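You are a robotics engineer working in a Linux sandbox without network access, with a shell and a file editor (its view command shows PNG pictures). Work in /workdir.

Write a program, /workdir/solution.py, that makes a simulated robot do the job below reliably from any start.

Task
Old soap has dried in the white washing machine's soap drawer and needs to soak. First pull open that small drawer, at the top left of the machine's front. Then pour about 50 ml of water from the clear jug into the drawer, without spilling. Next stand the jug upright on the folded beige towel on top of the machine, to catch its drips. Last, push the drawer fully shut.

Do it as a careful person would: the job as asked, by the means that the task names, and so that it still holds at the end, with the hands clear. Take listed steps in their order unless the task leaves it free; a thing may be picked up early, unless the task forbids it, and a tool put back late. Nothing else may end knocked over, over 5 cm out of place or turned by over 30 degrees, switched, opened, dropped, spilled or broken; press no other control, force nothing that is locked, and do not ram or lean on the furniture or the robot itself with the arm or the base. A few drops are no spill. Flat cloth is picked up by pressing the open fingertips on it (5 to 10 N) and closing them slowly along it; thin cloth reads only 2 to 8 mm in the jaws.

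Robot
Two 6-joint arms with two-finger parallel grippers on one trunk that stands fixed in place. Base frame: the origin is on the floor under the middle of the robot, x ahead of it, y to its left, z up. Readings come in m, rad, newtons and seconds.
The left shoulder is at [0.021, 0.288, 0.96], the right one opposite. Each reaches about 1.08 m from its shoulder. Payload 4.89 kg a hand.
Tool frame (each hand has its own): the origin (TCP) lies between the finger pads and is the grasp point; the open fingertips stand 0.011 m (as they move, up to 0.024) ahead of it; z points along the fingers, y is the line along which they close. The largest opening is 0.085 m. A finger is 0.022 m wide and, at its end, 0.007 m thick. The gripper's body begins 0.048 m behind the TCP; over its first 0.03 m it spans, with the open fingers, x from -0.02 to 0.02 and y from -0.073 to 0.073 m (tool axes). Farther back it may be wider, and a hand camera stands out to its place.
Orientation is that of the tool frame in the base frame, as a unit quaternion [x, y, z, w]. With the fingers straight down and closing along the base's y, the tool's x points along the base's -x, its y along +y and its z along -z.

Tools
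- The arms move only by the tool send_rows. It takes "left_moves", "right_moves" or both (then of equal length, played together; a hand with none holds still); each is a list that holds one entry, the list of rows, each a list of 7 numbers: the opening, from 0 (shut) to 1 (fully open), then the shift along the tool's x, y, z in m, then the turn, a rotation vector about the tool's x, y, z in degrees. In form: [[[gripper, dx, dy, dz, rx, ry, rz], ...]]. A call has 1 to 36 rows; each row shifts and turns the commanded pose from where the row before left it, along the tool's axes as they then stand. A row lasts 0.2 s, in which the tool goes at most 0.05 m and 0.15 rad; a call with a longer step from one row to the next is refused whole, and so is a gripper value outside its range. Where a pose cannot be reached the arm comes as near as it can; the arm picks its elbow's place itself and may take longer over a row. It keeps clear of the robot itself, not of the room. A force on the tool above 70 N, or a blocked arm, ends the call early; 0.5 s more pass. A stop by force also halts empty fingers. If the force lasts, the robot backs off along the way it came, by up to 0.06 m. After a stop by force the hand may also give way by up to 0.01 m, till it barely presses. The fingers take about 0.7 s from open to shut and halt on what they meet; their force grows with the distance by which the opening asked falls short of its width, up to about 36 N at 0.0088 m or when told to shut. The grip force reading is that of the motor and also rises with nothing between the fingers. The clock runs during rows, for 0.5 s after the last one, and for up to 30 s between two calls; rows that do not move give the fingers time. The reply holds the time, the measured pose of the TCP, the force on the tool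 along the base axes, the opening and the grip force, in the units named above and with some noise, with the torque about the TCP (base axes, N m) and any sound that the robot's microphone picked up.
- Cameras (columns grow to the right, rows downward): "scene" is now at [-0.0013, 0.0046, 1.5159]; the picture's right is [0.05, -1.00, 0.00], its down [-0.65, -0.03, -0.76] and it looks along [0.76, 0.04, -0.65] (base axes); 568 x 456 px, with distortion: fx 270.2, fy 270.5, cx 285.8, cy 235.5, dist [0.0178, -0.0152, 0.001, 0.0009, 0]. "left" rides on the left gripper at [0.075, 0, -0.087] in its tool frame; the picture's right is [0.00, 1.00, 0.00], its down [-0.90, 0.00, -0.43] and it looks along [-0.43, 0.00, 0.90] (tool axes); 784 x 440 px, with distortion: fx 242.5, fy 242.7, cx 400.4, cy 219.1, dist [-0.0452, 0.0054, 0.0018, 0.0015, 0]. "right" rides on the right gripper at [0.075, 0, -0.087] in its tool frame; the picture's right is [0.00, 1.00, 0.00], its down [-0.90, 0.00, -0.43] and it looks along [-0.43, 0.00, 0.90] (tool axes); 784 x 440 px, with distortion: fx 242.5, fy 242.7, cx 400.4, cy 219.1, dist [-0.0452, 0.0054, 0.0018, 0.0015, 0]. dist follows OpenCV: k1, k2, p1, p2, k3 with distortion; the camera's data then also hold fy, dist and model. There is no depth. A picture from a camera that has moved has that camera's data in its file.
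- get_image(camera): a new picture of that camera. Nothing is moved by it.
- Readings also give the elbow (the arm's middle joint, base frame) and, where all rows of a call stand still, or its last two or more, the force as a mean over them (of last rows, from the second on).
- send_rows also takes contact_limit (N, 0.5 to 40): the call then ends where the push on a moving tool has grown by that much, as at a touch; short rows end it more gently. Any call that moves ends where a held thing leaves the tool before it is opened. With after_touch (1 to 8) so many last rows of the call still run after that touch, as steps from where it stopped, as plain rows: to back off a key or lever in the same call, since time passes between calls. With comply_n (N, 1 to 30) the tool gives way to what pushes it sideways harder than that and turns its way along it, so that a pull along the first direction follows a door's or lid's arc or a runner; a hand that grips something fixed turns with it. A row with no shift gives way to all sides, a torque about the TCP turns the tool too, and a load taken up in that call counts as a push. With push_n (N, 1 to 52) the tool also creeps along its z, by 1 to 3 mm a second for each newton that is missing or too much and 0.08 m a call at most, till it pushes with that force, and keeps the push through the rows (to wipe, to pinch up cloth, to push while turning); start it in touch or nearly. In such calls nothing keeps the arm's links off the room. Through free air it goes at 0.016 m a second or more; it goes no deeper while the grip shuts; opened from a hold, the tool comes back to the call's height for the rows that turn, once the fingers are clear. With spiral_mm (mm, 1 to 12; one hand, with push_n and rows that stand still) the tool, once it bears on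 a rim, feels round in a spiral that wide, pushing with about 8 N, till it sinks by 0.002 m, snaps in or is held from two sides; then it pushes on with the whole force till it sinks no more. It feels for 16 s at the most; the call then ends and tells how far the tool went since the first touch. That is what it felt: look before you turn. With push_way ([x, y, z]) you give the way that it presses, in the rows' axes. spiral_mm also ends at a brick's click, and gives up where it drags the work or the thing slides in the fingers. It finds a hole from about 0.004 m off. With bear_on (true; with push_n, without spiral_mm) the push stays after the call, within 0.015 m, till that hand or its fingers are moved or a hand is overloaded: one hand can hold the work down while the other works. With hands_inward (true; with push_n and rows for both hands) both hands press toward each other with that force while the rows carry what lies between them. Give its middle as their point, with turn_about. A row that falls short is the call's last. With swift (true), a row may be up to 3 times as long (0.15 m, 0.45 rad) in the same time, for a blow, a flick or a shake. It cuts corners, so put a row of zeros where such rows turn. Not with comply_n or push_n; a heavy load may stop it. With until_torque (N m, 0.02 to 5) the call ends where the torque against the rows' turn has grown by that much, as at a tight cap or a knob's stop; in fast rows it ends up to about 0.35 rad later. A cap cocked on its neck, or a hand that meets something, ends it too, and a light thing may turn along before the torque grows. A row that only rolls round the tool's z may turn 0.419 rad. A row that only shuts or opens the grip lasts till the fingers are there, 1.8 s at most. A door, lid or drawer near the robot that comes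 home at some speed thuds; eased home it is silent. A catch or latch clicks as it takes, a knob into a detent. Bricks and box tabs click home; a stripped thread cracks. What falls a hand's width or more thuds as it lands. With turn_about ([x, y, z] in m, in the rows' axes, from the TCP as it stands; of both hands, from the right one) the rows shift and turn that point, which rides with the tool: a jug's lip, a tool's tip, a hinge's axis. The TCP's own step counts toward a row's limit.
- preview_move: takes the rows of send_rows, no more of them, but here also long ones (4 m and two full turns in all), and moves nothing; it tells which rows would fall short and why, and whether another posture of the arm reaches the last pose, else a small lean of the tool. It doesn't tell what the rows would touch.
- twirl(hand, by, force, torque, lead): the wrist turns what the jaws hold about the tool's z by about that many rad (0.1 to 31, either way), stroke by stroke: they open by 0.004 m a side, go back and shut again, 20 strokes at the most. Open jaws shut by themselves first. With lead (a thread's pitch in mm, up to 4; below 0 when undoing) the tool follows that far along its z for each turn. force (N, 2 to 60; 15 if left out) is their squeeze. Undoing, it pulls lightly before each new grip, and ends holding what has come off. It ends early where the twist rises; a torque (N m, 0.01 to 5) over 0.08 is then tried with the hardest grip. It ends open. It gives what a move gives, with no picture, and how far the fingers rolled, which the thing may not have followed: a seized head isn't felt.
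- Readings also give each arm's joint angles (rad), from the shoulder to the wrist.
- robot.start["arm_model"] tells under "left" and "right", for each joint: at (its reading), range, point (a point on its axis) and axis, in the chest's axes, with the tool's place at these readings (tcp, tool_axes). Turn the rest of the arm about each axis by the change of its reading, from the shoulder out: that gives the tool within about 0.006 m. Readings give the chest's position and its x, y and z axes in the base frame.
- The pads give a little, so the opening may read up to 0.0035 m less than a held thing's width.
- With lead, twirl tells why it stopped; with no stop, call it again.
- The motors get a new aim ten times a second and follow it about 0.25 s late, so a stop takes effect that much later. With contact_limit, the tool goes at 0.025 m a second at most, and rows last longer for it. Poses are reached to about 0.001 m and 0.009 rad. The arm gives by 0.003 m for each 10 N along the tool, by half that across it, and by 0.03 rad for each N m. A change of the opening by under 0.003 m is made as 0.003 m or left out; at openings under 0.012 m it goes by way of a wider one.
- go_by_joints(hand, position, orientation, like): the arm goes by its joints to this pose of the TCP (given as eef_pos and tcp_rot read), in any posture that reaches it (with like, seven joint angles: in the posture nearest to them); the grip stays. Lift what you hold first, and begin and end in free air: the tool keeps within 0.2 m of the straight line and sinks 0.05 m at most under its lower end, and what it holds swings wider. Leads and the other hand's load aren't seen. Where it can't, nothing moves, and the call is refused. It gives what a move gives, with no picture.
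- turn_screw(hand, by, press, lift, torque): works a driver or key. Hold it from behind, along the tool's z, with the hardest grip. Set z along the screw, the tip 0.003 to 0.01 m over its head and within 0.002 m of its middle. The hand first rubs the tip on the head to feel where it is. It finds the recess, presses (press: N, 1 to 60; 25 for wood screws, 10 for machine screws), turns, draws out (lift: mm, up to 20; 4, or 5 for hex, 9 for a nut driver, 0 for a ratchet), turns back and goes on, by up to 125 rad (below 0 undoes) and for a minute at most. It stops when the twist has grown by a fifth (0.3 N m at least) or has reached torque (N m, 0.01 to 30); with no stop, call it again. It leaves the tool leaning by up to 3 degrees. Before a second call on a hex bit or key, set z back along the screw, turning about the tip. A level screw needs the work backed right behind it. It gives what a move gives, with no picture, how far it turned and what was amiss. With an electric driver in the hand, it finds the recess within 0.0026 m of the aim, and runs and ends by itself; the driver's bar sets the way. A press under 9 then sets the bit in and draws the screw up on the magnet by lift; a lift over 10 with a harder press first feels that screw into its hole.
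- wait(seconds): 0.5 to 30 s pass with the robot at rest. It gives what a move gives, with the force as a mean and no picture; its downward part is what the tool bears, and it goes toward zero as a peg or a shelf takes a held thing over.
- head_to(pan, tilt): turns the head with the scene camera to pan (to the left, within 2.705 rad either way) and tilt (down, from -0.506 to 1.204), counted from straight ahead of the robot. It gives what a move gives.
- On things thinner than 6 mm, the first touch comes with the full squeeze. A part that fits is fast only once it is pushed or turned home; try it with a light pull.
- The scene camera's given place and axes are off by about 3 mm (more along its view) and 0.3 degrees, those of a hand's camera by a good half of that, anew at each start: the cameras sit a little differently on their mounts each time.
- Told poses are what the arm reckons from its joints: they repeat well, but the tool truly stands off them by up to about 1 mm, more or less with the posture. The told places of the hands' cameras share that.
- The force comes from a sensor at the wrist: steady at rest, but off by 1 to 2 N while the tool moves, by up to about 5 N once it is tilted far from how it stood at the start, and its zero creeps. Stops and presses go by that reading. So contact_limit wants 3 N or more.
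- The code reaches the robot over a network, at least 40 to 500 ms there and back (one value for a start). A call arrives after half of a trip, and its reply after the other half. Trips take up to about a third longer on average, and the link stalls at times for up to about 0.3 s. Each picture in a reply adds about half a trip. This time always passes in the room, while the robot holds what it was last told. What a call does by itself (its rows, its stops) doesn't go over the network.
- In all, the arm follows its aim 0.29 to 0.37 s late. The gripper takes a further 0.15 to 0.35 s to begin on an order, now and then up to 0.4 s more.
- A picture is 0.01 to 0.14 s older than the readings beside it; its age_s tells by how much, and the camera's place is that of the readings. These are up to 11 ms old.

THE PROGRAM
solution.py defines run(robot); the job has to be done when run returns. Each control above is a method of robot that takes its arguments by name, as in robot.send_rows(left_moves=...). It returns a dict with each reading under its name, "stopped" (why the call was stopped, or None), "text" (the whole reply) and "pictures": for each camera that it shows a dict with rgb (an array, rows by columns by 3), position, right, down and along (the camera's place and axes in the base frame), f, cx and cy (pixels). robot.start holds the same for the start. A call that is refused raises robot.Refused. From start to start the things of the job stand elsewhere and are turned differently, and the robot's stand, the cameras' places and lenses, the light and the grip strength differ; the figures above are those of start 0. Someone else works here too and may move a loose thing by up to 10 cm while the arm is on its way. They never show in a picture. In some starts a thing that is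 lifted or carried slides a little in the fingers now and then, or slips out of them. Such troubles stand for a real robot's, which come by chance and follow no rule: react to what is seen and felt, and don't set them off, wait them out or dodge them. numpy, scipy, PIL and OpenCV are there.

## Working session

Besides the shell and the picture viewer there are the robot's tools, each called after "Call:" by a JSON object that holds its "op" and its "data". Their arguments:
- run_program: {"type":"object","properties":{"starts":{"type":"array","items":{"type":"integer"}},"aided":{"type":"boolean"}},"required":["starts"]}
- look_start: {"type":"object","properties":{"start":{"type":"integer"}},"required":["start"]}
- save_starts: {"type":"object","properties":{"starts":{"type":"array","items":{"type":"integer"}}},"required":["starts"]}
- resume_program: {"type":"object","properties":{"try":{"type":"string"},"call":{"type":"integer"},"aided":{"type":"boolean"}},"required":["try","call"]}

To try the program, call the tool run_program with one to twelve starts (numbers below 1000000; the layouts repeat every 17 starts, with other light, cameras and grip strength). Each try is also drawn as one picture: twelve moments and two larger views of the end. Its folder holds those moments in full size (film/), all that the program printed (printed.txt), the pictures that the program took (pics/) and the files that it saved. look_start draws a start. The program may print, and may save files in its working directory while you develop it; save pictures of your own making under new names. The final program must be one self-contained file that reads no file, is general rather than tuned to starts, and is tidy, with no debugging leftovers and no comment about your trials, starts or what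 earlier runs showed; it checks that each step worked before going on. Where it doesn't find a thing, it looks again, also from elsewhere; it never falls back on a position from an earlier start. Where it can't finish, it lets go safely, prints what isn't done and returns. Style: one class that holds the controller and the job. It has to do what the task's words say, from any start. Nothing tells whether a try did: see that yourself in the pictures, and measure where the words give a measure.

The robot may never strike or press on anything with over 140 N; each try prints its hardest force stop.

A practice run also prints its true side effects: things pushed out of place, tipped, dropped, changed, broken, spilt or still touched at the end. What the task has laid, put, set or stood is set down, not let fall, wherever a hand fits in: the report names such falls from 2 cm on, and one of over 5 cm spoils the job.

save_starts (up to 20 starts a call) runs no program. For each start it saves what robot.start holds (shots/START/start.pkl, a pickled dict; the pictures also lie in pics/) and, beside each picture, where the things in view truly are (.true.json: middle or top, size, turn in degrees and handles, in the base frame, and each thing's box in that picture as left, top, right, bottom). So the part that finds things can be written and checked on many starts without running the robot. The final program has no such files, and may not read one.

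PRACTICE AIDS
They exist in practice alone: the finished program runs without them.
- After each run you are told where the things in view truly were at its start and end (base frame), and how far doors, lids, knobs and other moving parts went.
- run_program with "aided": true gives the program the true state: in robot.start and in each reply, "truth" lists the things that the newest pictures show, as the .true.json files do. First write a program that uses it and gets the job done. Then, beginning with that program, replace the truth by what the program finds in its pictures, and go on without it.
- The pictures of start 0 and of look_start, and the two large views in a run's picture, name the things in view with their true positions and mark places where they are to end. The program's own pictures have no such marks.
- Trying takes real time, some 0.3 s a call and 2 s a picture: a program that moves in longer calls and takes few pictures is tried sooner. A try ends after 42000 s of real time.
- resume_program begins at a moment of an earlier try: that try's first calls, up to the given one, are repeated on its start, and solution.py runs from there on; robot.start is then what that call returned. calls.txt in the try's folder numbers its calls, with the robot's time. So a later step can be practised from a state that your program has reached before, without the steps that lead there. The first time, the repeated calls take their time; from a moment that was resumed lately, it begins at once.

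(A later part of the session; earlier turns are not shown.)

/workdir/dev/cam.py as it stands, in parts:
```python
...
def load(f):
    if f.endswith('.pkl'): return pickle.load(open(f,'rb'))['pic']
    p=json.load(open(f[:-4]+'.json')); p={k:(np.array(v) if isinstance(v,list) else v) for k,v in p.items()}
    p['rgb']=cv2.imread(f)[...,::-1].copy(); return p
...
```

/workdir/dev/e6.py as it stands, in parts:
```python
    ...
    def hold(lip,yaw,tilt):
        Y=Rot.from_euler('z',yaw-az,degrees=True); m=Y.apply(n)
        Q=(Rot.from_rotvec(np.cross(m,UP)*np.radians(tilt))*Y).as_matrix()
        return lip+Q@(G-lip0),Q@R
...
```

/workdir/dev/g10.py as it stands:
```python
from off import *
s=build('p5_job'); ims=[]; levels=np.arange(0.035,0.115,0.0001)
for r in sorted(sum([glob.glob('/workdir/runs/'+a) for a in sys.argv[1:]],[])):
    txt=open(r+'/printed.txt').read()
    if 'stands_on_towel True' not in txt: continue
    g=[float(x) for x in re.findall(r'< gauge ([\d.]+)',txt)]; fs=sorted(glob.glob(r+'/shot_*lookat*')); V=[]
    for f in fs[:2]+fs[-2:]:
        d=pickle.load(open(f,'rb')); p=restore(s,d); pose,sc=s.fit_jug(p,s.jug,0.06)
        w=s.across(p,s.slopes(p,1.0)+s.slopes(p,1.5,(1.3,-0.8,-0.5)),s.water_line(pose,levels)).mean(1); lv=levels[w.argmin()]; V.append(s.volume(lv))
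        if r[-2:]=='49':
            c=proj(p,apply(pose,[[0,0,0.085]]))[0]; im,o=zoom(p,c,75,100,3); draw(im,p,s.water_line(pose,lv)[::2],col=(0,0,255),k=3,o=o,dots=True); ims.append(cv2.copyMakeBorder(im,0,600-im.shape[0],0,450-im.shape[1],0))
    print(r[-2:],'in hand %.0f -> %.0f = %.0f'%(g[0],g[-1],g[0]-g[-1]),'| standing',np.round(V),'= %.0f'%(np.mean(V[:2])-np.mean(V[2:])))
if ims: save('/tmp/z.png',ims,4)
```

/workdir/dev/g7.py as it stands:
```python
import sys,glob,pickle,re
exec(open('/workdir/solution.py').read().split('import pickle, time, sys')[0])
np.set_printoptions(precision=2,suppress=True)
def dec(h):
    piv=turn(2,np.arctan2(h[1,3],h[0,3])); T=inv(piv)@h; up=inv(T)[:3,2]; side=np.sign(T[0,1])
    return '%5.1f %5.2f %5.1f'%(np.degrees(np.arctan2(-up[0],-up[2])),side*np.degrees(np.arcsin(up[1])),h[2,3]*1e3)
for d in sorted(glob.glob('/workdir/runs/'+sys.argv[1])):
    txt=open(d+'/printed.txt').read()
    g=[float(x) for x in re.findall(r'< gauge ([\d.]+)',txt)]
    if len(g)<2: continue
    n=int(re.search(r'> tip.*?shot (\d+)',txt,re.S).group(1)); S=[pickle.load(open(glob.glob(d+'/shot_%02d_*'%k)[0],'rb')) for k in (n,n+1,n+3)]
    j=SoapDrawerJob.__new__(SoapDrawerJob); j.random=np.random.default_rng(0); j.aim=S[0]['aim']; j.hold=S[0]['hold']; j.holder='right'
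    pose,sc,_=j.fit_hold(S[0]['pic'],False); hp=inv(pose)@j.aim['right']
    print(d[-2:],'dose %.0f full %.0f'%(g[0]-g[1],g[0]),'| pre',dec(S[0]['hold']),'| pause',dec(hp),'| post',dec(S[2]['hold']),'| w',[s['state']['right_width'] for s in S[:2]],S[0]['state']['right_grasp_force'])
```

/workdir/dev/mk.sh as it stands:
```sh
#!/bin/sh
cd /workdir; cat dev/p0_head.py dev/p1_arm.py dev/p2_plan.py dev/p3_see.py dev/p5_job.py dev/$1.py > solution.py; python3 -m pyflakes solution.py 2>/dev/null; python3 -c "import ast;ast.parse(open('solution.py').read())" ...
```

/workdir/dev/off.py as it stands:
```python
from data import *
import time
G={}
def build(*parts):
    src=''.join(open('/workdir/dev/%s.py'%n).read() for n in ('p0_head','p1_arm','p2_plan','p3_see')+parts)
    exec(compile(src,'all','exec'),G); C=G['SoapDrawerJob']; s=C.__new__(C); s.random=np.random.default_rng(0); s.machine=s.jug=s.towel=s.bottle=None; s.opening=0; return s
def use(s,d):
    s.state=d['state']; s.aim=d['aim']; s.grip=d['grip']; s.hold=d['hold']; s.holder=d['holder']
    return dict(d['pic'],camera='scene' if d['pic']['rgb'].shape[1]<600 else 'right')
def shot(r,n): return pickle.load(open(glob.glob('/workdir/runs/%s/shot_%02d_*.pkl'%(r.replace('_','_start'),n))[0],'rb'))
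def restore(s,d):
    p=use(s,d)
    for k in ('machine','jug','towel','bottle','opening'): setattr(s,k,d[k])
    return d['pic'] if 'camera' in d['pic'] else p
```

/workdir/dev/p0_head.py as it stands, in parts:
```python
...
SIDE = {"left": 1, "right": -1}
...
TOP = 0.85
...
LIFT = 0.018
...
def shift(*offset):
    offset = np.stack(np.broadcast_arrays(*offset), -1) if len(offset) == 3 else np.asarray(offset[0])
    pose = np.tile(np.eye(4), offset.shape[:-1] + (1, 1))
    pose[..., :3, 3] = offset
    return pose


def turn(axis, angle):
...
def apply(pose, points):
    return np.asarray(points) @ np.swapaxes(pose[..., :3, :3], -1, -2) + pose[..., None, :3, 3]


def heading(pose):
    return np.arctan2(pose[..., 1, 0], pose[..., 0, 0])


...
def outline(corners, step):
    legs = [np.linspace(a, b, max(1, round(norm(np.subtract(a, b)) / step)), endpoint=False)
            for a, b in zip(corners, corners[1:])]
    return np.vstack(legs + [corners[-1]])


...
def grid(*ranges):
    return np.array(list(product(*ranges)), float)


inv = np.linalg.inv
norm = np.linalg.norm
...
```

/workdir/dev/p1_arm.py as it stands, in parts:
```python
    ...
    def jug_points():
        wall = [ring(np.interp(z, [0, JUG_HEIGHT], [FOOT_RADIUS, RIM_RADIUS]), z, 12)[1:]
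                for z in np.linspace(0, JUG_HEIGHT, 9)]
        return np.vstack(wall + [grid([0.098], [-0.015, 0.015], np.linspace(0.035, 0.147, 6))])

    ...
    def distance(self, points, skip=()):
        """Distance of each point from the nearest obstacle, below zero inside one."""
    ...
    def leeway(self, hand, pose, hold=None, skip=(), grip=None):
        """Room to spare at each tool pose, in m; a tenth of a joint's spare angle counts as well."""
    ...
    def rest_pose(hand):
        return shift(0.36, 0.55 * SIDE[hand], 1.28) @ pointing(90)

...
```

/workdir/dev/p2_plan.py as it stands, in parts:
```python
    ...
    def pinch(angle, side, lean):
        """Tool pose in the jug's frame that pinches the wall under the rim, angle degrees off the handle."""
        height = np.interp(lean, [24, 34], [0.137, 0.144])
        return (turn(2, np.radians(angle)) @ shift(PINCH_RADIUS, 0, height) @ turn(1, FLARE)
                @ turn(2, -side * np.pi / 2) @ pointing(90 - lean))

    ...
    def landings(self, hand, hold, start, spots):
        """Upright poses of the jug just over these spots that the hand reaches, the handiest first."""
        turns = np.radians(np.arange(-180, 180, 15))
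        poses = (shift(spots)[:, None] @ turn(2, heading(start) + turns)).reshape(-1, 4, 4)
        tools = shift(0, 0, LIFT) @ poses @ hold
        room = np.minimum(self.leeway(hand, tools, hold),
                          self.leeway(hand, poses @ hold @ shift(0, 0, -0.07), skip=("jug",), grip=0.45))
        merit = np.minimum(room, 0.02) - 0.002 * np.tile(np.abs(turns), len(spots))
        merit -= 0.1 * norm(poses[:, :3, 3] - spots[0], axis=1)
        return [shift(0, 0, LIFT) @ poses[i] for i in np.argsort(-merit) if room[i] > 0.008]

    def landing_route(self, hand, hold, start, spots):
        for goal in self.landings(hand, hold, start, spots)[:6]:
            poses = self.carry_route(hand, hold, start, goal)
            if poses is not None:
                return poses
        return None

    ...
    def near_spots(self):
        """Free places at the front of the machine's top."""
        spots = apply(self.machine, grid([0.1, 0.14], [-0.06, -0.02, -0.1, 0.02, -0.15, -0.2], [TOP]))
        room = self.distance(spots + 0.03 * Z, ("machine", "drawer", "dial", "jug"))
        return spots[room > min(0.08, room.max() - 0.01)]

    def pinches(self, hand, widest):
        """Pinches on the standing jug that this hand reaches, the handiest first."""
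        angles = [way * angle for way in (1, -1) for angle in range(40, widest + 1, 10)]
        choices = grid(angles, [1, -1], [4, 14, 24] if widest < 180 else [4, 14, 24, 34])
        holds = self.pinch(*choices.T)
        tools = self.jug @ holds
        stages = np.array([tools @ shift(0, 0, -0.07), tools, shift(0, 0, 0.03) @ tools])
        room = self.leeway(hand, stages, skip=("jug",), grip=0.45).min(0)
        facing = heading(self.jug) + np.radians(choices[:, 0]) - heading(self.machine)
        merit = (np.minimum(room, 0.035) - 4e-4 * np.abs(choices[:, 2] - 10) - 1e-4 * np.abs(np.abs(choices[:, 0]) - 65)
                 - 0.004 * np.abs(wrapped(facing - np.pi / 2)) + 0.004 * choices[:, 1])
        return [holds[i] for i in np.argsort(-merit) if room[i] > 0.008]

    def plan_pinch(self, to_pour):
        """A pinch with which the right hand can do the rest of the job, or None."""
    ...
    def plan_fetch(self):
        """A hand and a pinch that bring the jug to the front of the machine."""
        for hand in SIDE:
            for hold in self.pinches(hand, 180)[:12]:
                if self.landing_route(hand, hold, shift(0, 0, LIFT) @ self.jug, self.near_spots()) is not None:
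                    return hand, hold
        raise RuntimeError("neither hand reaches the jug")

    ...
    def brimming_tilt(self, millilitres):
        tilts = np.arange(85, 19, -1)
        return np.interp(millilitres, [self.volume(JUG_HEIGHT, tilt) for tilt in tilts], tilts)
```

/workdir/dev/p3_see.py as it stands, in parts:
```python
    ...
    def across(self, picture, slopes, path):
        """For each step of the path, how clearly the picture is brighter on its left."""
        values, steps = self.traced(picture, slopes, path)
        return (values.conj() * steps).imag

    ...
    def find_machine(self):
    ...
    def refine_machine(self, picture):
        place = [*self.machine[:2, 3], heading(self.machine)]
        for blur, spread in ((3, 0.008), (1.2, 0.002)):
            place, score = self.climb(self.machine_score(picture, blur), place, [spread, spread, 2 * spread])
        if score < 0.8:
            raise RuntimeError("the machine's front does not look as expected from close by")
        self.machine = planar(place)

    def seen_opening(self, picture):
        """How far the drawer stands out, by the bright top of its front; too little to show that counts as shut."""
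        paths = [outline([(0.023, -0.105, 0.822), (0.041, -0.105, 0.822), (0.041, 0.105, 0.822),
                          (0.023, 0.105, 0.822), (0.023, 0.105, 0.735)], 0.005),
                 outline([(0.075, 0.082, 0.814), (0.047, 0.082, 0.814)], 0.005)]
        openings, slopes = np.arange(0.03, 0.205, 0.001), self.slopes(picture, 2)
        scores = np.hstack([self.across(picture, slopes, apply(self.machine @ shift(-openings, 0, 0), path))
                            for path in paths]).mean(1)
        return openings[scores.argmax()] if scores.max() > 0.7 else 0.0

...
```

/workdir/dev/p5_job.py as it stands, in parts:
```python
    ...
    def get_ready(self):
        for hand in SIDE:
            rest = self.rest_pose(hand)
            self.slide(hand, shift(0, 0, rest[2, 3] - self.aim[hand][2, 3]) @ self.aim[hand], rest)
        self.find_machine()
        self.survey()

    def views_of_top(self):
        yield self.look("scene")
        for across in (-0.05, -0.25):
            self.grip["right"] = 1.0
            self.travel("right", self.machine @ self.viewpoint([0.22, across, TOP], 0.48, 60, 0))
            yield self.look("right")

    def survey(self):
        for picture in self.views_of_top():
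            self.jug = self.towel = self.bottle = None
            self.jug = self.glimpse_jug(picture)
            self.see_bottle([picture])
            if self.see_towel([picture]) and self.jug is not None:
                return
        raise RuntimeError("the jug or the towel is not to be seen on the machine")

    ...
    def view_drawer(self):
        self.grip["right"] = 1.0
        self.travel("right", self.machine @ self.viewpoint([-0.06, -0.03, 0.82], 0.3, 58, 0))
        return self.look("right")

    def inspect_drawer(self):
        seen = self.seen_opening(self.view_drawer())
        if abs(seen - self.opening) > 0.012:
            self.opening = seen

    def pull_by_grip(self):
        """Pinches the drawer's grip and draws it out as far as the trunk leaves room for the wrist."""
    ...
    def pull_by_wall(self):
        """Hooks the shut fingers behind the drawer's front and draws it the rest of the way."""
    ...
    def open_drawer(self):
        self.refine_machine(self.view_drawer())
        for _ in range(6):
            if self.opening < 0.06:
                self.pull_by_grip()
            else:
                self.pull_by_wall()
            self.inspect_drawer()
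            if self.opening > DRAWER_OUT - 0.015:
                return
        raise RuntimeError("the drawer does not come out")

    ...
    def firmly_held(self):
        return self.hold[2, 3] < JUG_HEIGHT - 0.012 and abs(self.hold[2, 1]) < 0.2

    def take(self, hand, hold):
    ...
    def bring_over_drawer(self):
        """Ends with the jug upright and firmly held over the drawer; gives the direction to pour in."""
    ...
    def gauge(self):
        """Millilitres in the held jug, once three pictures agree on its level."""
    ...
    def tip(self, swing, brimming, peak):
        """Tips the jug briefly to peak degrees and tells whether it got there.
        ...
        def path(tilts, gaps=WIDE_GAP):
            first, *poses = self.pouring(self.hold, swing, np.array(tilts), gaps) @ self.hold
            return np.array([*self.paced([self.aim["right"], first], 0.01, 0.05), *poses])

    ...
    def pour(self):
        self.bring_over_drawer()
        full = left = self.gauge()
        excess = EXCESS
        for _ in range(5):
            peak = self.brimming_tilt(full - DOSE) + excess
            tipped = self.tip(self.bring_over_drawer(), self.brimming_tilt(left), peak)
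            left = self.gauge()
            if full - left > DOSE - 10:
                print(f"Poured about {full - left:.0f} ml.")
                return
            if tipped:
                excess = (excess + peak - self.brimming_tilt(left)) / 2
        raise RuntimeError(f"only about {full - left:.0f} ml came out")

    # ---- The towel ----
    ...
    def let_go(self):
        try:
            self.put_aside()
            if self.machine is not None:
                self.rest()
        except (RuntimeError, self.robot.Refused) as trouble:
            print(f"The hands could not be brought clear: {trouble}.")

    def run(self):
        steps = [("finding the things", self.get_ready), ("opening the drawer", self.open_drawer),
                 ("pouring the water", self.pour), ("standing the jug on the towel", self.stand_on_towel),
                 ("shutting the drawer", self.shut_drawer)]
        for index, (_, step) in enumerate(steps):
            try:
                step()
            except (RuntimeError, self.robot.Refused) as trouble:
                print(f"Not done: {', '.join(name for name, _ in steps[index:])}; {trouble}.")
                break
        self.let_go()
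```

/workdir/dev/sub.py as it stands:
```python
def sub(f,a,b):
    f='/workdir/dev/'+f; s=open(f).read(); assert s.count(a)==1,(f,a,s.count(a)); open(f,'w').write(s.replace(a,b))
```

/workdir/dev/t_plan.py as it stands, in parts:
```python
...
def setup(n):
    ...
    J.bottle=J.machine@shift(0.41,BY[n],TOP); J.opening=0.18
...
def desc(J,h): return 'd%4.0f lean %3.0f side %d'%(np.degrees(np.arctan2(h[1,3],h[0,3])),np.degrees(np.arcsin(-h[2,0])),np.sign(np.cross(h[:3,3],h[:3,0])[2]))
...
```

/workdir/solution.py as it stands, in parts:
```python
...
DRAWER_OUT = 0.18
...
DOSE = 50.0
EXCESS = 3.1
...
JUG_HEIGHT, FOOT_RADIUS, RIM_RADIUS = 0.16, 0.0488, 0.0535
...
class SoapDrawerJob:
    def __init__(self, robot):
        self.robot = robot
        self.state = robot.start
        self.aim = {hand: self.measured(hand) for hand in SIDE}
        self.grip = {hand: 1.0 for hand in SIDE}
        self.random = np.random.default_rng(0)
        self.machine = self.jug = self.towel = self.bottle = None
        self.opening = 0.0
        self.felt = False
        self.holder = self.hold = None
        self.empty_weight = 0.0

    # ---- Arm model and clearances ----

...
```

```bash
cd /workdir/dev; export OMP_NUM_THREADS=1; (timeout 500 python3 g10.py '019*' '020*' > /tmp/a.txt 2>&1 &) ; timeout 500 python3 g7.py '0[12][09]*'; sleep 20; cat /tmp/a.txt
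```

```text
34 dose 55 full 569 | pre  13.4 -0.79 134.5 | pause  13.7 -0.29 134.8 | post  13.7 -0.73 134.7 | w [0.0043, 0.0043] 42.0
35 dose 48 full 564 | pre  10.7 -5.30 138.0 | pause  10.3 -0.73 138.2 | post  10.4 -1.36 138.3 | w [0.0053, 0.0053] 25.0
36 dose 64 full 546 | pre  13.3 -0.76 130.6 | pause  13.4 -0.49 130.8 | post  12.7 -0.99 131.9 | w [0.0056, 0.0056] 32.0
37 dose 44 full 433 | pre  10.7 -4.84 137.2 | pause   9.8 -0.86 136.2 | post   9.5 -1.46 137.2 | w [0.0048, 0.0048] 24.7
38 dose 45 full 432 | pre  11.3 -3.73 135.6 | pause   9.6 -0.67 135.4 | post   8.2 -4.90 135.4 | w [0.0044, 0.0048] 19.4
39 dose 42 full 491 | pre   9.6 -4.57 132.8 | pause   9.5 -0.79 132.5 | post   9.7 -0.85 133.3 | w [0.0053, 0.0053] 26.7
40 dose 46 full 518 | pre  13.6 -0.96 137.4 | pause   9.0 -0.55 138.9 | post   8.9 -0.60 140.0 | w [0.0035, 0.0035] 20.0
41 dose 52 full 472 | pre  13.2 -1.52 134.4 | pause  13.3 -0.38 134.3 | post  12.9 -1.36 135.1 | w [0.0047, 0.0047] 43.2
42 dose 48 full 565 | pre  13.9 -0.84 137.9 | pause  14.1 -0.75 136.5 | post  13.6 -1.28 137.6 | w [0.0044, 0.0044] 28.4
43 dose 49 full 416 | pre  23.0 -0.71 136.9 | pause  23.0 -0.22 137.0 | post  22.1 -1.02 137.3 | w [0.0072, 0.0072] 20.0
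44 dose 48 full 492 | pre  20.7 -3.11 137.3 | pause  20.0 -0.46 136.7 | post  19.4 -1.16 136.4 | w [0.0063, 0.0059] 25.9
45 dose 29 full 458 | pre  24.1 -1.00 136.9 | pause  25.2 -0.43 139.7 | post  25.0 -1.29 145.5 | w [0.0064, 0.006] 22.2
46 dose 49 full 495 | pre   7.2 -4.20 137.8 | pause   6.9 -0.72 137.5 | post   5.8 -3.29 137.6 | w [0.0044, 0.0044] 25.3
47 dose 43 full 502 | pre  11.3 -7.05 137.1 | pause  10.9 -0.95 137.6 | post  10.2 -4.57 138.9 | w [0.0051, 0.0061] 19.4
48 dose 51 full 431 | pre  22.4 -0.53 134.7 | pause  22.3 -0.58 135.5 | post  22.1 -0.70 135.0 | w [0.0064, 0.0064] 35.4
49 dose 73 full 443 | pre   7.7 -4.80 140.0 | pause   5.2 -0.98 142.0 | post   0.1 -1.60 145.4 | w [0.0036, 0.0029] 22.6
50 dose 45 full 516 | pre  19.8 -2.37 137.2 | pause  19.8 -0.60 137.2 | post  19.4 -0.94 137.5 | w [0.006, 0.006] 31.6
51 dose 50 full 562 | pre   9.3 -5.90 134.2 | pause   9.2 -0.96 134.7 | post   9.0 -1.70 134.5 | w [0.0048, 0.0048] 33.4
35 in hand 564 -> 516 = 48 | standing [567. 571. 515. 519.] = 52
42 in hand 565 -> 517 = 48 | standing [552. 572. 514. 512.] = 49
45 in hand 458 -> 405 = 53 | standing [465. 469. 414. 414.] = 52
46 in hand 495 -> 446 = 49 | standing [489. 477. 444. 447.] = 37
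47 in hand 502 -> 459 = 43 | standing [503. 504. 455. 452.] = 50
48 in hand 431 -> 380 = 51 | standing [440. 446. 374. 392.] = 60
49 in hand 443 -> 369 = 73 | standing [443. 452. 400. 405.] = 45
50 in hand 516 -> 471 = 45 | standing [520. 512. 468. 474.] = 45
51 in hand 562 -> 512 = 50 | standing [568. 563. 514. 516.] = 51
```

```bash
cd /workdir/dev; export OMP_NUM_THREADS=1; cat > g13.py <<'E'
from off import *
s=build('p5_job'); globals().update({k:G[k] for k in ('outline','apply','shift')})
def sc(picture):
    paths = [outline([(0.023, -0.105, 0.822), (0.041, -0.105, 0.822), (0.041, 0.105, 0.822),(0.023, 0.105, 0.822), (0.023, 0.105, 0.735)], 0.005), outline([(0.075, 0.082, 0.814), (0.047, 0.082, 0.814)], 0.005)]
    openings, slopes = np.arange(0.03, 0.205, 0.001), s.slopes(picture, 2)
    scores = np.hstack([s.across(picture, slopes, apply(s.machine @ shift(-openings, 0, 0), path)) for path in paths]).mean(1)
    return '%.3f:%.2f'%(openings[scores.argmax()],scores.max())
for r in sorted(glob.glob('/workdir/runs/019*')+glob.glob('/workdir/runs/020*')):
    fs=sorted(glob.glob(r+'/shot_*viewdrawer*')); out=[]
    for i,f in enumerate(fs):
        d=pickle.load(open(f,'rb')); p=restore(s,d)
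        if i==0: s.refine_machine(p)
        out.append(sc(p))
    print(r[-2:],out)
E
timeout 550 python3 g13.py
```

```text
34 ['0.182:0.38', '0.085:1.49', '0.181:1.40']
35 ['0.098:0.34', '0.082:1.69', '0.177:1.51', '0.197:0.29']
36 ['0.067:0.35', '0.084:1.47', '0.182:1.26']
37 ['0.102:0.34', '0.082:1.60', '0.179:1.53']
38 ['0.196:0.35', '0.084:1.60', '0.180:1.42']
39 ['0.104:0.41', '0.082:1.63', '0.178:1.39']
40 ['0.107:0.42', '0.081:1.66', '0.176:1.55']
41 ['0.099:0.31', '0.080:1.61', '0.180:1.41']
42 ['0.199:0.41', '0.082:1.69', '0.178:1.58', '0.179:0.31']
43 ['0.201:0.33', '0.081:1.68', '0.177:1.57']
44 ['0.098:0.32', '0.083:1.52', '0.179:1.33']
45 ['0.067:0.31', '0.083:1.59', '0.180:1.47', '0.069:0.35']
46 ['0.194:0.32', '0.084:1.46', '0.180:1.23', '0.071:0.33']
47 ['0.106:0.38', '0.080:1.66', '0.177:1.61', '0.065:0.30']
48 ['0.196:0.39', '0.084:1.57', '0.179:1.42', '0.069:0.35']
49 ['0.195:0.45', '0.080:1.57', '0.178:1.45', '0.196:0.42']
50 ['0.067:0.33', '0.085:1.58', '0.180:1.38', '0.069:0.37']
51 ['0.067:0.35', '0.080:1.54', '0.178:1.36', '0.178:0.33']
```

```bash
cd /workdir/dev; cat > /tmp/e.py <<'E'
import sys; sys.path.insert(0,'/workdir/dev')
from sub import sub
sub('p5_job.py','''        self.find_machine()
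        self.survey()
''','''        self.find_machine()
        self.survey()
        self.refine_machine(self.view_drawer())
''')
sub('p5_job.py','''    def survey(self):
        for picture in self.views_of_top():''','''    def survey(self):
        known = self.jug, self.towel, self.bottle
        for picture in self.views_of_top():''')
sub('p5_job.py','''        raise RuntimeError("the jug or the towel is not''','''        self.jug, self.towel, self.bottle = known
        raise RuntimeError("the jug or the towel is not''')
sub('p5_job.py','''        self.refine_machine(self.view_drawer())
        for _ in range(6):
            if self.opening < 0.06:
                self.pull_by_grip()
            else:
                self.pull_by_wall()
            self.inspect_drawer()
            if self.opening > DRAWER_OUT - 0.015:
                return
''','''        for _ in range(6):
            self.inspect_drawer()
            if self.opening > DRAWER_OUT - 0.015:
                return
            if self.opening < 0.06:
                self.pull_by_grip()
            else:
                self.pull_by_wall()
''')
sub('p3_see.py','scores.max() > 0.7 else','scores.max() > 0.8 else')
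sub('p5_job.py','''        return self.hold[2, 3] < JUG_HEIGHT - 0.012 and abs(self.hold[2, 1]) < 0.2
''','''        """Whether the pads lie deep and flat on the wall, with the camera far enough aside to see the level."""
        return self.hold[2, 3] < JUG_HEIGHT - 0.012 and abs(self.hold[2, 1]) < 0.2 and self.hold[2, 0] < -0.05
''')
sub('p2_plan.py','[4, 14, 24] if widest < 180 else','[14, 24] if widest < 180 else')
sub('p5_job.py','''        full = left = self.gauge()
        excess = EXCESS
        for _ in range(5):
            peak = self.brimming_tilt(full - DOSE) + excess
            tipped = self.tip(self.bring_over_drawer(), self.brimming_tilt(left), peak)
            left = self.gauge()
            if full - left > DOSE - 10:
                print(f"Poured about {full - left:.0f} ml.")
                return
            if tipped:
                excess = (excess + peak - self.brimming_tilt(left)) / 2
        raise RuntimeError(f"only about {full - left:.0f} ml came out")
''','''        left, excess, tries = self.gauge(), EXCESS, 0
        self.full = self.full or left
        while self.full - left < DOSE - 10:
            if tries == 4:
                raise RuntimeError(f"only about {self.full - left:.0f} ml came out")
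            peak = self.brimming_tilt(self.full - DOSE) + excess
            tipped = self.tip(self.bring_over_drawer(), self.brimming_tilt(left), peak)
            left, tries = self.gauge(), tries + 1
            if tipped:
                excess = (excess + peak - self.brimming_tilt(left)) / 2
        print(f"Poured about {self.full - left:.0f} ml.")
''')
sub('p1_arm.py','''        self.empty_weight = 0.0
''','''        self.empty_weight = 0.0
        self.full = None
''')
sub('p5_job.py','''    def run(self):
        steps''','''    def attempt(self, name, step):
        """Tells whether the step worked; if not, lets go so that it can be begun anew."""
        try:
            step()
        except (RuntimeError, self.robot.Refused) as trouble:
            print(f"Trouble in {name}: {trouble}.")
            self.let_go()
            return False
        return True

    def run(self):
        steps''')
sub('p5_job.py','''        for index, (_, step) in enumerate(steps):
            try:
                step()
            except (RuntimeError, self.robot.Refused) as trouble:
                print(f"Not done: {', '.join(name for name, _ in steps[index:])}; {trouble}.")
                break
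        self.let_go()
''','''        for index, (name, step) in enumerate(steps):
            if not any(self.attempt(name, step) for _ in range(2)):
                print(f"Not done: {', '.join(name for name, _ in steps[index:])}.")
                return
        self.let_go()
''')
E
python3 /tmp/e.py; ./mk.sh tail; awk 'length>120{print FILENAME": "FNR": "length}' ../solution.py; cat t_plan2.py | head -50; cat w_test.py | tail -50
```

```text
 1153  6592 58261 solution.py
from t_plan import *
rng=np.random.default_rng(1); N=0;F=0;bad=0
for k in range(150):
    J=setup(k%17); J.aim={h:J.rest_pose(h) for h in SIDE}
    while 1:
        a=rng.uniform(0,6.28); d=rng.uniform(0,0.1); jug=shift(d*np.cos(a),d*np.sin(a),0)@J.jug@turn(2,rng.uniform(0,6.28))
        L=(inv(J.machine)@jug)[:3,3]
        if L[0]>0.075 and L[1]<0.055 and J.distance(apply(jug,J.jug_points()),('jug','machine')).min()>0.005: break
    J.jug=jug; t0=time.time(); msg=''
    try:
        h=J.plan_pinch(True)
        if h is None:
            F+=1; hand,h=J.plan_fetch(); msg='fetch '+hand
            r=J.landing_route(hand,h,shift(0,0,LIFT)@J.jug,J.near_spots()); J.jug=shift(0,0,-LIFT)@r[-1]@inv(h)
            h=J.plan_pinch(True)
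        if h is None: msg+=' FAIL'
    except RuntimeError as e: msg+=' FAIL '+str(e)
    if msg or time.time()-t0>3: print(k%17,jug[:2,3],L[:2],'%.0f'%np.degrees(heading(jug)),msg,'%.1f'%(time.time()-t0),flush=True)
            st=s.state; print('  %s t%.1f w%.0f n%d'%(hand[0],st['time'],time.time()-s.t0,len(poses)), s.loc(s.measured(hand)), 'F',st[hand+'_contact_force'],'w',st[hand+'_width'],kw or '',(st['stopped'] or '')[:70],[l for l in st['text'].split('\n') if 'ound' in l] or '')
        return r
    def look(s, camera):
        rep=s.robot.get_image(camera=camera); s.note(rep); s.n+=1; p=dict(rep['pictures'][camera],camera=camera); tag=sys._getframe(1).f_code.co_name.replace('_','')
        pickle.dump(dict(pic=p,truth=dict(s.T),state={k:v for k,v in s.state.items() if k!='pictures'},aim=dict(s.aim),grip=dict(s.grip),hold=s.hold,holder=s.holder,machine=s.machine,opening=s.opening,jug=s.jug,towel=s.towel,bottle=s.bottle,empty_weight=s.empty_weight),open('shot_%02d_%s_%s.pkl'%(s.n,tag,camera),'wb'))
        print(' shot',s.n,tag,camera)
        return p
    def weight(s,hand):
        w=super().weight(hand); print('  weight %.2f (%.2f)'%(w,w-s.empty_weight),'grip',s.state[hand+'_grasp_force']); return w
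    def fit_hold(s,p,upright=True):
        pose,score,level=super().fit_hold(p,upright); h=inv(pose)@s.aim[s.holder]
        print(' HOLD score %.2f level %.4f (%.0f ml) z %.4f tilt %.1f'%(score,level,s.volume(level),h[2,3],np.degrees(np.arccos(pose[2,2]))),'change',np.round(Rotation.from_matrix((inv(s.held_jug())@pose)[:3,:3]).as_rotvec(degrees=True),1),'foot',s.loc(pose),'true tilt',s.T.get('water jug',{}).get('tilt'))
        return pose,score,level
    def fit_jug(s,p,g,r):
        pose,score=super().fit_jug(p,g,r); j=s.T.get('water jug'); e=''
        if j: e=(pose-shift(*j['centre'][:2],j['foot_top_z'][0])@turn(2,np.radians(j['yaw']))@shift(0.024,0,0))[:3,3]
        print(' JUG %.2f'%score,s.loc(pose),'err',e); return pose,score
    def seen_opening(s,p):
        o=super().seen_opening(p); print(' OPENING %.3f'%o,s.T.get('washing machine soap drawer',{}).get('now')); return o
    def see_towel(s,ps):
        r=super().see_towel(ps); t=s.T.get('folded hand towel')
        print(' TOWEL',r,s.towel is not None and (s.loc(s.towel),t and s.towel[:2,3]-t['centre'][:2])); return r
def wrap(name):
    def f(s,*a):
        print('>',name,*[np.round(x,1) for x in a if np.isscalar(x) and not isinstance(x,str)]); r=getattr(SoapDrawerJob,name)(s,*a)
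        if np.isscalar(r): print('<',name,r)
        return r
    setattr(Dev,name,f)
for n in 'survey find_jug open_drawer pull_by_grip pull_by_wall shut_drawer take set_down after_slip put_aside fetch bring_over_drawer gauge tip hover_over_towel stands_on_towel let_go'.split(): wrap(n)

class Test(Dev):
    def wrong(s,name,lo,hi):
        P=getattr(s,name)
        for _ in range(500):
            Q=shift(polar(s.rng.uniform(lo,hi),s.rng.uniform(0,7),0))@P; l=s.loc(Q)
            if 0.09<l[0]<0.45 and -0.41<l[1]<0.05 and s.distance(Q[None,:3,3]+0.03*Z,('machine','drawer','dial','jug',name))[0]>0.06: break
        print('INJECT',name,(Q-P)[:2,3]); setattr(s,name,Q)
    def find_jug(s):
        if s.mode==3: s.mode=None; s.wrong('jug',0.08,0.1)
        super().find_jug()
        if s.mode==0: s.mode=None; s.wrong('jug',0.06,0.1)
        if s.mode==2: s.mode=None; s.wrong('jug',0.015,0.05)
    def jug_still_there(s,hand):
        r=super().jug_still_there(hand)
        if s.mode==1: s.mode=None; s.wrong('jug',0.02,0.1)
        return r
    def pour(s):
        s.bring_over_drawer(); s.wrong('towel',0.06,0.1)
def run(robot):
    d=Test(robot); d.rng=np.random.default_rng(int(robot.start['pictures']['scene']['f']*100)); d.mode=[0,1,1,2,3][d.rng.integers(5)]; print('MODE',d.mode); d.run(); print(' '*1500+'.')Traceback (most recent call last):
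  File "/tmp/e.py", line 63, in <module>
    sub('p1_arm.py','''        self.empty_weight = 0.0
    ~~~^^^^^^^^^^^^^^^^^^^^^^^^^^^^^^^^^^^^^^^^^^^^^^^
    ''','''        self.empty_weight = 0.0
    ^^^^^^^^^^^^^^^^^^^^^^^^^^^^^^^^^^^^^^
            self.full = None
            ^^^^^^^^^^^^^^^^
    ''')
    ^^^^
  File "/workdir/dev/sub.py", line 2, in sub
    f='/workdir/dev/'+f; s=open(f).read(); assert s.count(a)==1,(f,a,s.count(a)); open(f,'w').write(s.replace(a,b))
                                                  ^^^^^^^^^^^^^
AssertionError: ('/workdir/dev/p1_arm.py', '        self.empty_weight = 0.0\n', 0)
```

```bash
cd /workdir/dev; python3 - <<'E'
s=open('/tmp/e.py').read()
i=s.index("sub('p1_arm.py'")
exec("import sys; sys.path.insert(0,'/workdir/dev')\nfrom sub import sub\n"+s[i:].replace("p1_arm.py","p0_head.py"))
E
./mk.sh tail; awk 'length>120{print FILENAME": "FNR": "length}' ../solution.py; tail -45 ../solution.py; head -20 t_plan.py; OMP_NUM_THREADS=1 timeout 500 python3 t_plan2.py | tail -70
```

```text
 1162  6631 58585 solution.py
    def stand_on_towel(self):
        for _ in range(4):
            if not self.holder:
                self.pick_up(False)
            if self.hover_over_towel():
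                self.set_down()
            else:
                self.put_aside()
            if self.stands_on_towel():
                return
        raise RuntimeError("the jug does not come to stand on the towel")

    # ---- The job ----

    def let_go(self):
        try:
            self.put_aside()
            if self.machine is not None:
                self.rest()
        except (RuntimeError, self.robot.Refused) as trouble:
            print(f"The hands could not be brought clear: {trouble}.")

    def attempt(self, name, step):
        """Tells whether the step worked; if not, lets go so that it can be begun anew."""
        try:
            step()
        except (RuntimeError, self.robot.Refused) as trouble:
            print(f"Trouble in {name}: {trouble}.")
            self.let_go()
            return False
        return True

    def run(self):
        steps = [("finding the things", self.get_ready), ("opening the drawer", self.open_drawer),
                 ("pouring the water", self.pour), ("standing the jug on the towel", self.stand_on_towel),
                 ("shutting the drawer", self.shut_drawer)]
        for index, (name, step) in enumerate(steps):
            if not any(self.attempt(name, step) for _ in range(2)):
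                print(f"Not done: {', '.join(name for name, _ in steps[index:])}.")
                return
        self.let_go()


def run(robot):
    SoapDrawerJob(robot).run()
import sys,time,pickle,types; sys.path.insert(0,'/workdir/dev')
exec(''.join(open('/workdir/dev/%s.py'%f).read() for f in('p0_head','p1_arm','p2_plan')))
from lay import *; import kin
np.set_printoptions(precision=3,suppress=True,linewidth=200)
BY=[0,0.03,-0.06,-0.11,-0.1,-0.17,0.03,-0.11,-0.11,0.05,-0.07,0.0,-0.08,-0.16,0.02,-0.12,0.04]
def setup(n):
    st=pickle.load(open('/workdir/shots/%d/start.pkl'%n,'rb')); J=SoapDrawerJob(types.SimpleNamespace(start=st))
    T=layout(n); m=mframe(T); J.machine=shift(m[0],m[1],0)@turn(2,m[2])
    j=T['water jug']; J.jug=shift(*j['centre'][:2],TOP)@turn(2,np.radians(j['yaw']+180))@shift(-0.024,0,0)
    t=T['folded hand towel']; J.towel=shift(*t['centre'][:2],TOP)@turn(2,np.radians(t['yaw']))
    J.bottle=J.machine@shift(0.41,BY[n],TOP); J.opening=0.18
    return J
def desc(J,h): return 'd%4.0f lean %3.0f side %d'%(np.degrees(np.arctan2(h[1,3],h[0,3])),np.degrees(np.arcsin(-h[2,0])),np.sign(np.cross(h[:3,3],h[:3,0])[2]))
if __name__=='__main__':
  for n in range(17):
    J=setup(n)
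    if n==0:
        for h in SIDE:
            q=J.joints(h,J.aim[h]); print(q,np.delete(J.state[h+'_joint angles'],2),np.abs(J.links(h,q)[-1]-J.aim[h]).max())
        print(J.pinch(0,1,15))
1 [0.872 0.129] [ 0.288 -0.049] -67 fetch left 0.2
6 [0.863 0.157] [ 0.254 -0.002] 178 fetch left 0.1
9 [0.929 0.1  ] [0.285 0.033] 145 fetch left 0.1
12 [1.015 0.189] [0.287 0.034] 130 fetch left 0.1
16 [0.816 0.083] [ 0.188 -0.085] -36 fetch left 0.3
6 [0.855 0.076] [ 0.246 -0.083] -16 fetch left 0.3
9 [0.894 0.075] [0.253 0.005] -70 fetch left 0.1
11 [0.854 0.065] [0.222 0.037] -43 fetch left 0.3
12 [0.907 0.155] [0.177 0.011] 48 fetch left 0.1
16 [0.908 0.151] [ 0.286 -0.024] 148 fetch left 0.1
6 [0.881 0.177] [0.272 0.018] -88 fetch left 0.1
10 [0.911 0.125] [ 0.293 -0.006] 94 fetch left 0.1
12 [0.965 0.079] [ 0.227 -0.071] -41 fetch left FAIL 0.2
6 [0.895 0.183] [0.286 0.024] -119 fetch left 0.1
12 [0.963 0.133] [ 0.231 -0.017] 151 fetch left 0.1
10 [0.872 0.085] [ 0.252 -0.044] 22 fetch left 0.2
12 [1.01  0.114] [ 0.276 -0.041] -175 fetch left 0.1
13 [0.742 0.119] [0.132 0.03 ] -21 fetch left 0.3
6 [0.818 0.134] [ 0.209 -0.025] 24 fetch left 0.3
9 [0.892 0.119] [0.247 0.048] -27 fetch left 0.2
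12 [1.001 0.038] [ 0.259 -0.115] 123 fetch left 0.1
16 [0.801 0.088] [ 0.175 -0.079] -8 fetch left 0.4
5 [0.783 0.061] [ 0.152 -0.121] -27 fetch left 0.5
11 [0.85  0.047] [0.219 0.02 ] 7 fetch left 0.3
12 [0.963 0.163] [0.233 0.012] 76 fetch left 0.1
16 [0.833 0.134] [ 0.21  -0.036] -7 fetch left 0.2
6 [0.898 0.114] [ 0.289 -0.045] -76 fetch left 0.2
11 [0.875 0.012] [ 0.247 -0.014] -26 fetch left 0.3
12 [0.982 0.126] [ 0.249 -0.026] 154 fetch left 0.1
16 [0.859 0.198] [0.241 0.026] 55 fetch left 0.1
11 [0.845 0.075] [0.212 0.047] 11 fetch left 0.3
12 [0.918 0.111] [ 0.183 -0.035] -42 fetch left FAIL 0.2
```

```bash
cd /workdir/dev; python3 - <<'E'
from sub import sub
sub('p2_plan.py','[14, 24] if widest < 180 else [4, 14, 24, 34]','[8, 14, 24] if widest < 180 else [4, 14, 24, 34]')
sub('p2_plan.py','''        merit = (np.minimum(room, 0.035) - 4e-4 * np.abs(choices[:, 2] - 10) - 1e-4 * np.abs(np.abs(choices[:, 0]) - 65)''','''        merit = (np.minimum(room, 0.035) - 4e-4 * np.abs(choices[:, 2] - 14) - 1e-4 * np.abs(np.abs(choices[:, 0]) - 65)''')
E
OMP_NUM_THREADS=1 timeout 500 python3 t_plan2.py > /tmp/a.txt; wc -l /tmp/a.txt; grep FAIL /tmp/a.txt
cat > t_plan3.py <<'E'
from t_plan import *
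rng=np.random.default_rng(2)
from collections import Counter
C=Counter()
for k in range(400):
    n=[12,k%17][k%2]
    J=setup(n); J.aim={h:J.rest_pose(h) for h in SIDE}
    while 1:
        a=rng.uniform(0,6.28); d=rng.uniform(0,0.1); jug=shift(d*np.cos(a),d*np.sin(a),0)@J.jug@turn(2,rng.uniform(0,6.28))
        L=(inv(J.machine)@jug)[:3,3]
        if L[0]>0.075 and L[1]<0.055 and J.distance(apply(jug,J.jug_points()),('jug','machine')).min()>0.005: break
    J.jug=jug; msg=''
    try:
        for i in range(4):
            h=J.plan_pinch(True)
            if h is not None: msg+=' lean %.0f'%np.degrees(np.arcsin(-h[2,0])); break
            hand,h=J.plan_fetch(); msg+=' fetch '+hand
            r=J.landing_route(hand,h,shift(0,0,LIFT)@J.jug,J.near_spots()); J.jug=shift(0,0,-LIFT)@r[-1]@inv(h)
        else: msg+=' FAIL'; print(n,(inv(J.machine)@J.jug)[:2,3],np.degrees(heading(J.jug)),np.degrees(heading(jug)))
    except RuntimeError as e: msg+=' FAIL '+str(e); print(n,L,np.degrees(heading(jug)))
    C[(n==12,msg)]+=1
for k in sorted(C): print(k,C[k])
E
OMP_NUM_THREADS=1 timeout 500 python3 t_plan3.py
```

```text
27 /tmp/a.txt
12 [0.965 0.079] [ 0.227 -0.071] -41 fetch left FAIL 0.2
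12 [0.918 0.111] [ 0.183 -0.035] -42 fetch left FAIL 0.2
12 [ 0.1  -0.06] -38.19904100915041 -38.199041009150406
12 [ 0.1  -0.06] -45.414633614084984 -45.414633614084984
12 [ 0.1  -0.06] -34.45597750286249 -34.45597750286248
12 [ 0.1  -0.06] -40.77665547672067 -40.77665547672067
12 [ 0.298 -0.083  0.85 ] 169.60708549007077
12 [ 0.1  -0.06] -46.70095834363665 -46.70095834363664
12 [ 0.1  -0.06] -22.64116776587396 -22.64116776587396
12 [ 0.1  -0.06] -50.64623065657208 -50.64623065657208
12 [ 0.3   -0.094  0.85 ] -54.74895738764268
12 [ 0.1  -0.06] 11.120680875479252 11.12068087547925
12 [ 0.1  -0.06] -23.508531091550562 -23.508531091550573
12 [ 0.1  -0.06] -16.26939652483615 -16.26939652483615
12 [ 0.1  -0.06] 0.3095978224313382 0.3095978224313424
12 [ 0.1  -0.06] -37.83464980967014 -37.83464980967014
12 [ 0.304 -0.057  0.85 ] -68.94125673934336
12 [ 0.1  -0.06] -28.48721444166421 -28.48721444166421
12 [ 0.1  -0.06] 1.47412652511011 1.474126525110112
12 [ 0.1  -0.06] -14.53038138622379 -14.530381386223793
12 [ 0.1  -0.06] -42.92039877359827 -42.92039877359827
12 [ 0.1  -0.06] -54.92801479532634 -54.92801479532634
12 [ 0.1  -0.06] -43.765763822756384 -43.765763822756384
12 [ 0.1  -0.06] 4.5398923219372795 4.5398923219372875
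12 [ 0.288 -0.08   0.85 ] -128.01450768766492
12 [ 0.1  -0.06] -36.87812960364016 -36.87812960364016
12 [ 0.1  -0.06] -14.483164721022073 -14.483164721022073
12 [ 0.1  -0.06] -4.779236061156368 -4.779236061156359
12 [ 0.1  -0.06] -28.947390221311217 -28.947390221311217
12 [ 0.1  -0.06] -10.291730893186827 -10.291730893186818
12 [ 0.1  -0.06] -8.952324568785361 -8.952324568785361
12 [ 0.1  -0.06] -31.906950262526113 -31.906950262526102
12 [ 0.1  -0.06] -41.52731104716768 -41.52731104716767
12 [ 0.1  -0.06] -53.30245271275873 -53.30245271275871
12 [ 0.1  -0.06] -54.273656344192396 -54.27365634419239
12 [ 0.1  -0.06] -44.48240333867501 -44.482403338674985
12 [ 0.1  -0.06] -18.97825269289678 -18.97825269289679
12 [ 0.1  -0.06] -36.28038156785408 -36.28038156785409
12 [ 0.1  -0.06] -52.05273751839688 -52.0527375183969
12 [ 0.1  -0.06] -32.74456057981006 -32.74456057981004
12 [ 0.1  -0.06] 9.648400633668533 9.648400633668528
12 [ 0.1  -0.06] 7.924080394633172 7.924080394633175
12 [ 0.1  -0.06] -53.169294261980184 -53.1692942619802
12 [ 0.271 -0.113  0.85 ] 67.1865513807984
12 [ 0.1  -0.06] -49.05880008901589 -49.05880008901589
12 [ 0.1  -0.06] -28.63673219599229 -28.6367321959923
12 [ 0.1  -0.06] -35.24479544876881 -35.2447954487688
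12 [ 0.1  -0.06] -11.39403803441904 -11.394038034419042
12 [ 0.304 -0.055  0.85 ] 74.3569042565508
12 [ 0.295 -0.061  0.85 ] -114.28350052131567
12 [ 0.1  -0.06] -31.72429955978793 -31.72429955978793
12 [ 0.28  -0.098  0.85 ] -52.211808840204206
12 [ 0.1  -0.06] -37.32126788899109 -37.32126788899109
12 [ 0.1  -0.06] -6.2222882133187865 -6.222288213318786
12 [ 0.1  -0.06] 5.785136010440398 5.785136010440399
(False, ' fetch left lean 14') 21
(False, ' fetch left lean 24') 4
(False, ' fetch left lean 8') 1
(False, ' lean 14') 100
(False, ' lean 24') 57
(False, ' lean 8') 6
(True, ' FAIL neither hand reaches the jug') 8
(True, ' fetch left fetch left fetch left fetch left FAIL') 45
(True, ' fetch left lean 14') 68
(True, ' fetch left lean 24') 85
(True, ' lean 24') 5
```

```bash
cd /workdir/dev; python3 - <<'E'
from sub import sub
sub('p2_plan.py','''        """Upright poses of the jug just over these spots that the hand reaches, the handiest first."""''','''        """Upright poses of the jug just over these spots that the hand reaches, the handiest first.

        The left hand only passes the jug on, so it does not leave the handle pointing away from the robot.
        """''')
sub('p2_plan.py','''        merit -= 0.1 * norm(poses[:, :3, 3] - spots[0], axis=1)
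''','''        merit -= 0.1 * norm(poses[:, :3, 3] - spots[0], axis=1)
        merit -= 0.02 * (hand == "left") * np.maximum(np.cos(heading(poses) + 0.35), 0.5)
''')
E
OMP_NUM_THREADS=1 timeout 550 python3 t_plan3.py; cat > t_plan4.py <<'E'
from t_plan import *
for n in range(17):
    J=setup(n); J.aim={h:J.rest_pose(h) for h in SIDE}; msg=''; print(n,'machine',J.machine[:2,3],'%.0f'%np.degrees(heading(J.machine)),'jug',(inv(J.machine)@J.jug)[:2,3],'%.0f'%np.degrees(heading(J.jug)),'towel',(inv(J.machine)@J.towel)[:2,3],end=' ')
    for i in range(4):
        h=J.plan_pinch(True)
        if h is not None: msg+=' '+desc(J,h); break
        hand,h=J.plan_fetch(); msg+=' fetch '+hand+' '+desc(J,h)
        r=J.landing_route(hand,h,shift(0,0,LIFT)@J.jug,J.near_spots()); J.jug=shift(0,0,-LIFT)@r[-1]@inv(h); msg+=' -> %.0f'%np.degrees(heading(J.jug))
    print(msg)
E
python3 t_plan4.py
```

```text
12 [ 0.298 -0.083  0.85 ] 169.60708549007077
12 [ 0.3   -0.094  0.85 ] -54.74895738764268
12 [ 0.304 -0.057  0.85 ] -68.94125673934336
12 [ 0.288 -0.08   0.85 ] -128.01450768766492
12 [ 0.271 -0.113  0.85 ] 67.1865513807984
12 [ 0.304 -0.055  0.85 ] 74.3569042565508
12 [ 0.295 -0.061  0.85 ] -114.28350052131567
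12 [ 0.28  -0.098  0.85 ] -52.211808840204206
(False, ' fetch left lean 14') 26
(False, ' lean 14') 100
(False, ' lean 24') 57
(False, ' lean 8') 6
(True, ' FAIL neither hand reaches the jug') 8
(True, ' fetch left lean 14') 85
(True, ' fetch left lean 24') 113
(True, ' lean 24') 5
0 machine [0.583 0.076] -5 jug [ 0.163 -0.055] 95 towel [ 0.192 -0.312]  d  60 lean  14 side 1
1 machine [0.58  0.143] 7 jug [ 0.213 -0.053] 99 towel [ 0.177 -0.25 ]  d  60 lean  14 side 1
2 machine [0.642 0.012] -7 jug [ 0.16  -0.155] 129 towel [ 0.201 -0.401]  d -60 lean  14 side 1
3 machine [0.606 0.097] 0 jug [0.151 0.013] 69 towel [ 0.174 -0.326]  d  60 lean  14 side 1
4 machine [0.62  0.033] -5 jug [0.162 0.006] -163 towel [ 0.158 -0.323]  d -70 lean  14 side 1
5 machine [0.627 0.177] 2 jug [ 0.136 -0.077] -125 towel [ 0.163 -0.421]  d -70 lean  14 side 1
6 machine [0.609 0.159] 0 jug [ 0.257 -0.018] -171 towel [ 0.204 -0.3  ]  d -40 lean  24 side 1
7 machine [0.563 0.154] 6 jug [ 0.104 -0.033] -46 towel [ 0.157 -0.384]  d -70 lean  14 side 1
8 machine [0.667 0.122] -6 jug [ 0.158 -0.02 ] 139 towel [ 0.159 -0.325]  d  40 lean  14 side 1
9 machine [0.642 0.09 ] -5 jug [0.228 0.004] -162 towel [ 0.208 -0.249]  d -70 lean  24 side 1
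10 machine [0.618 0.119] 2 jug [ 0.259 -0.099] -179 towel [ 0.146 -0.362]  d -60 lean  24 side 1
11 machine [0.63  0.045] -5 jug [0.225 0.05 ] -178 towel [ 0.145 -0.334]  d -60 lean  24 side 1
12 machine [0.732 0.127] 6 jug [ 0.232 -0.027] -116 towel [ 0.143 -0.324]  fetch left d-130 lean  24 side 1 -> -116 d -80 lean  14 side 1
13 machine [0.61 0.09] -1 jug [0.15  0.048] -165 towel [ 0.208 -0.253]  d -70 lean  14 side 1
14 machine [0.62  0.155] 3 jug [ 0.096 -0.023] 13 towel [ 0.173 -0.247]  d  70 lean  24 side 1
15 machine [0.568 0.18 ] 3 jug [ 0.18  -0.152] 34 towel [ 0.164 -0.358]  d  60 lean  14 side 1
16 machine [0.621 0.153] 5 jug [ 0.211 -0.004] -137 towel [ 0.165 -0.311]  d -70 lean  24 side 1
```

```bash
cd /workdir/dev; cat > t_plan5.py <<'E'
from t_plan import *
for x,y,a in [(0.298,-0.083,170),(0.3,-0.094,-55),(0.304,-0.057,-69),(0.288,-0.08,-128),(0.271,-0.113,67),(0.295,-0.061,-114),(0.33,-0.03,-116)]:
    J=setup(12); J.aim={h:J.rest_pose(h) for h in SIDE}
    J.jug=J.machine@shift(x,y,TOP); J.jug=shift(J.jug[:3,3])@turn(2,np.radians(a))
    for hand in ('left',):
      out=[]
      for lean in (24,34,40,46):
        angles=[w*t for w in (1,-1) for t in range(40,181,10)]; ch=grid(angles,[1,-1],[lean]); holds=J.pinch(*ch.T); tools=J.jug@holds
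        st=np.array([tools@shift(0,0,-0.07),tools,shift(0,0,0.03)@tools])
        r=J.leeway(hand,st,skip=('jug',),grip=0.45).min(0); r2=J.leeway(hand,st,skip=('jug','bottle'),grip=0.45).min(0)
        out.append('%d: %.3f/%.3f'%(lean,r.max(),r2.max()))
      print(x,y,a,hand,out)
E
python3 t_plan5.py
```

```text
0.298 -0.083 170 left ['24: -0.025/-0.025', '34: -0.025/-0.025', '40: 0.013/0.013', '46: 0.030/0.030']
0.3 -0.094 -55 left ['24: -0.025/-0.025', '34: -0.025/-0.025', '40: 0.003/0.003', '46: 0.024/0.024']
0.304 -0.057 -69 left ['24: -0.025/-0.025', '34: -0.017/-0.017', '40: 0.019/0.019', '46: 0.035/0.035']
0.288 -0.08 -128 left ['24: -0.025/-0.025', '34: -0.005/-0.005', '40: 0.022/0.022', '46: 0.036/0.036']
0.271 -0.113 67 left ['24: -0.025/-0.025', '34: -0.000/-0.000', '40: 0.025/0.025', '46: 0.039/0.039']
0.295 -0.061 -114 left ['24: -0.025/-0.025', '34: -0.001/-0.001', '40: 0.023/0.023', '46: 0.037/0.037']
0.33 -0.03 -116 left ['24: -0.025/-0.025', '34: -0.025/-0.025', '40: -0.005/-0.005', '46: 0.019/0.019']
```

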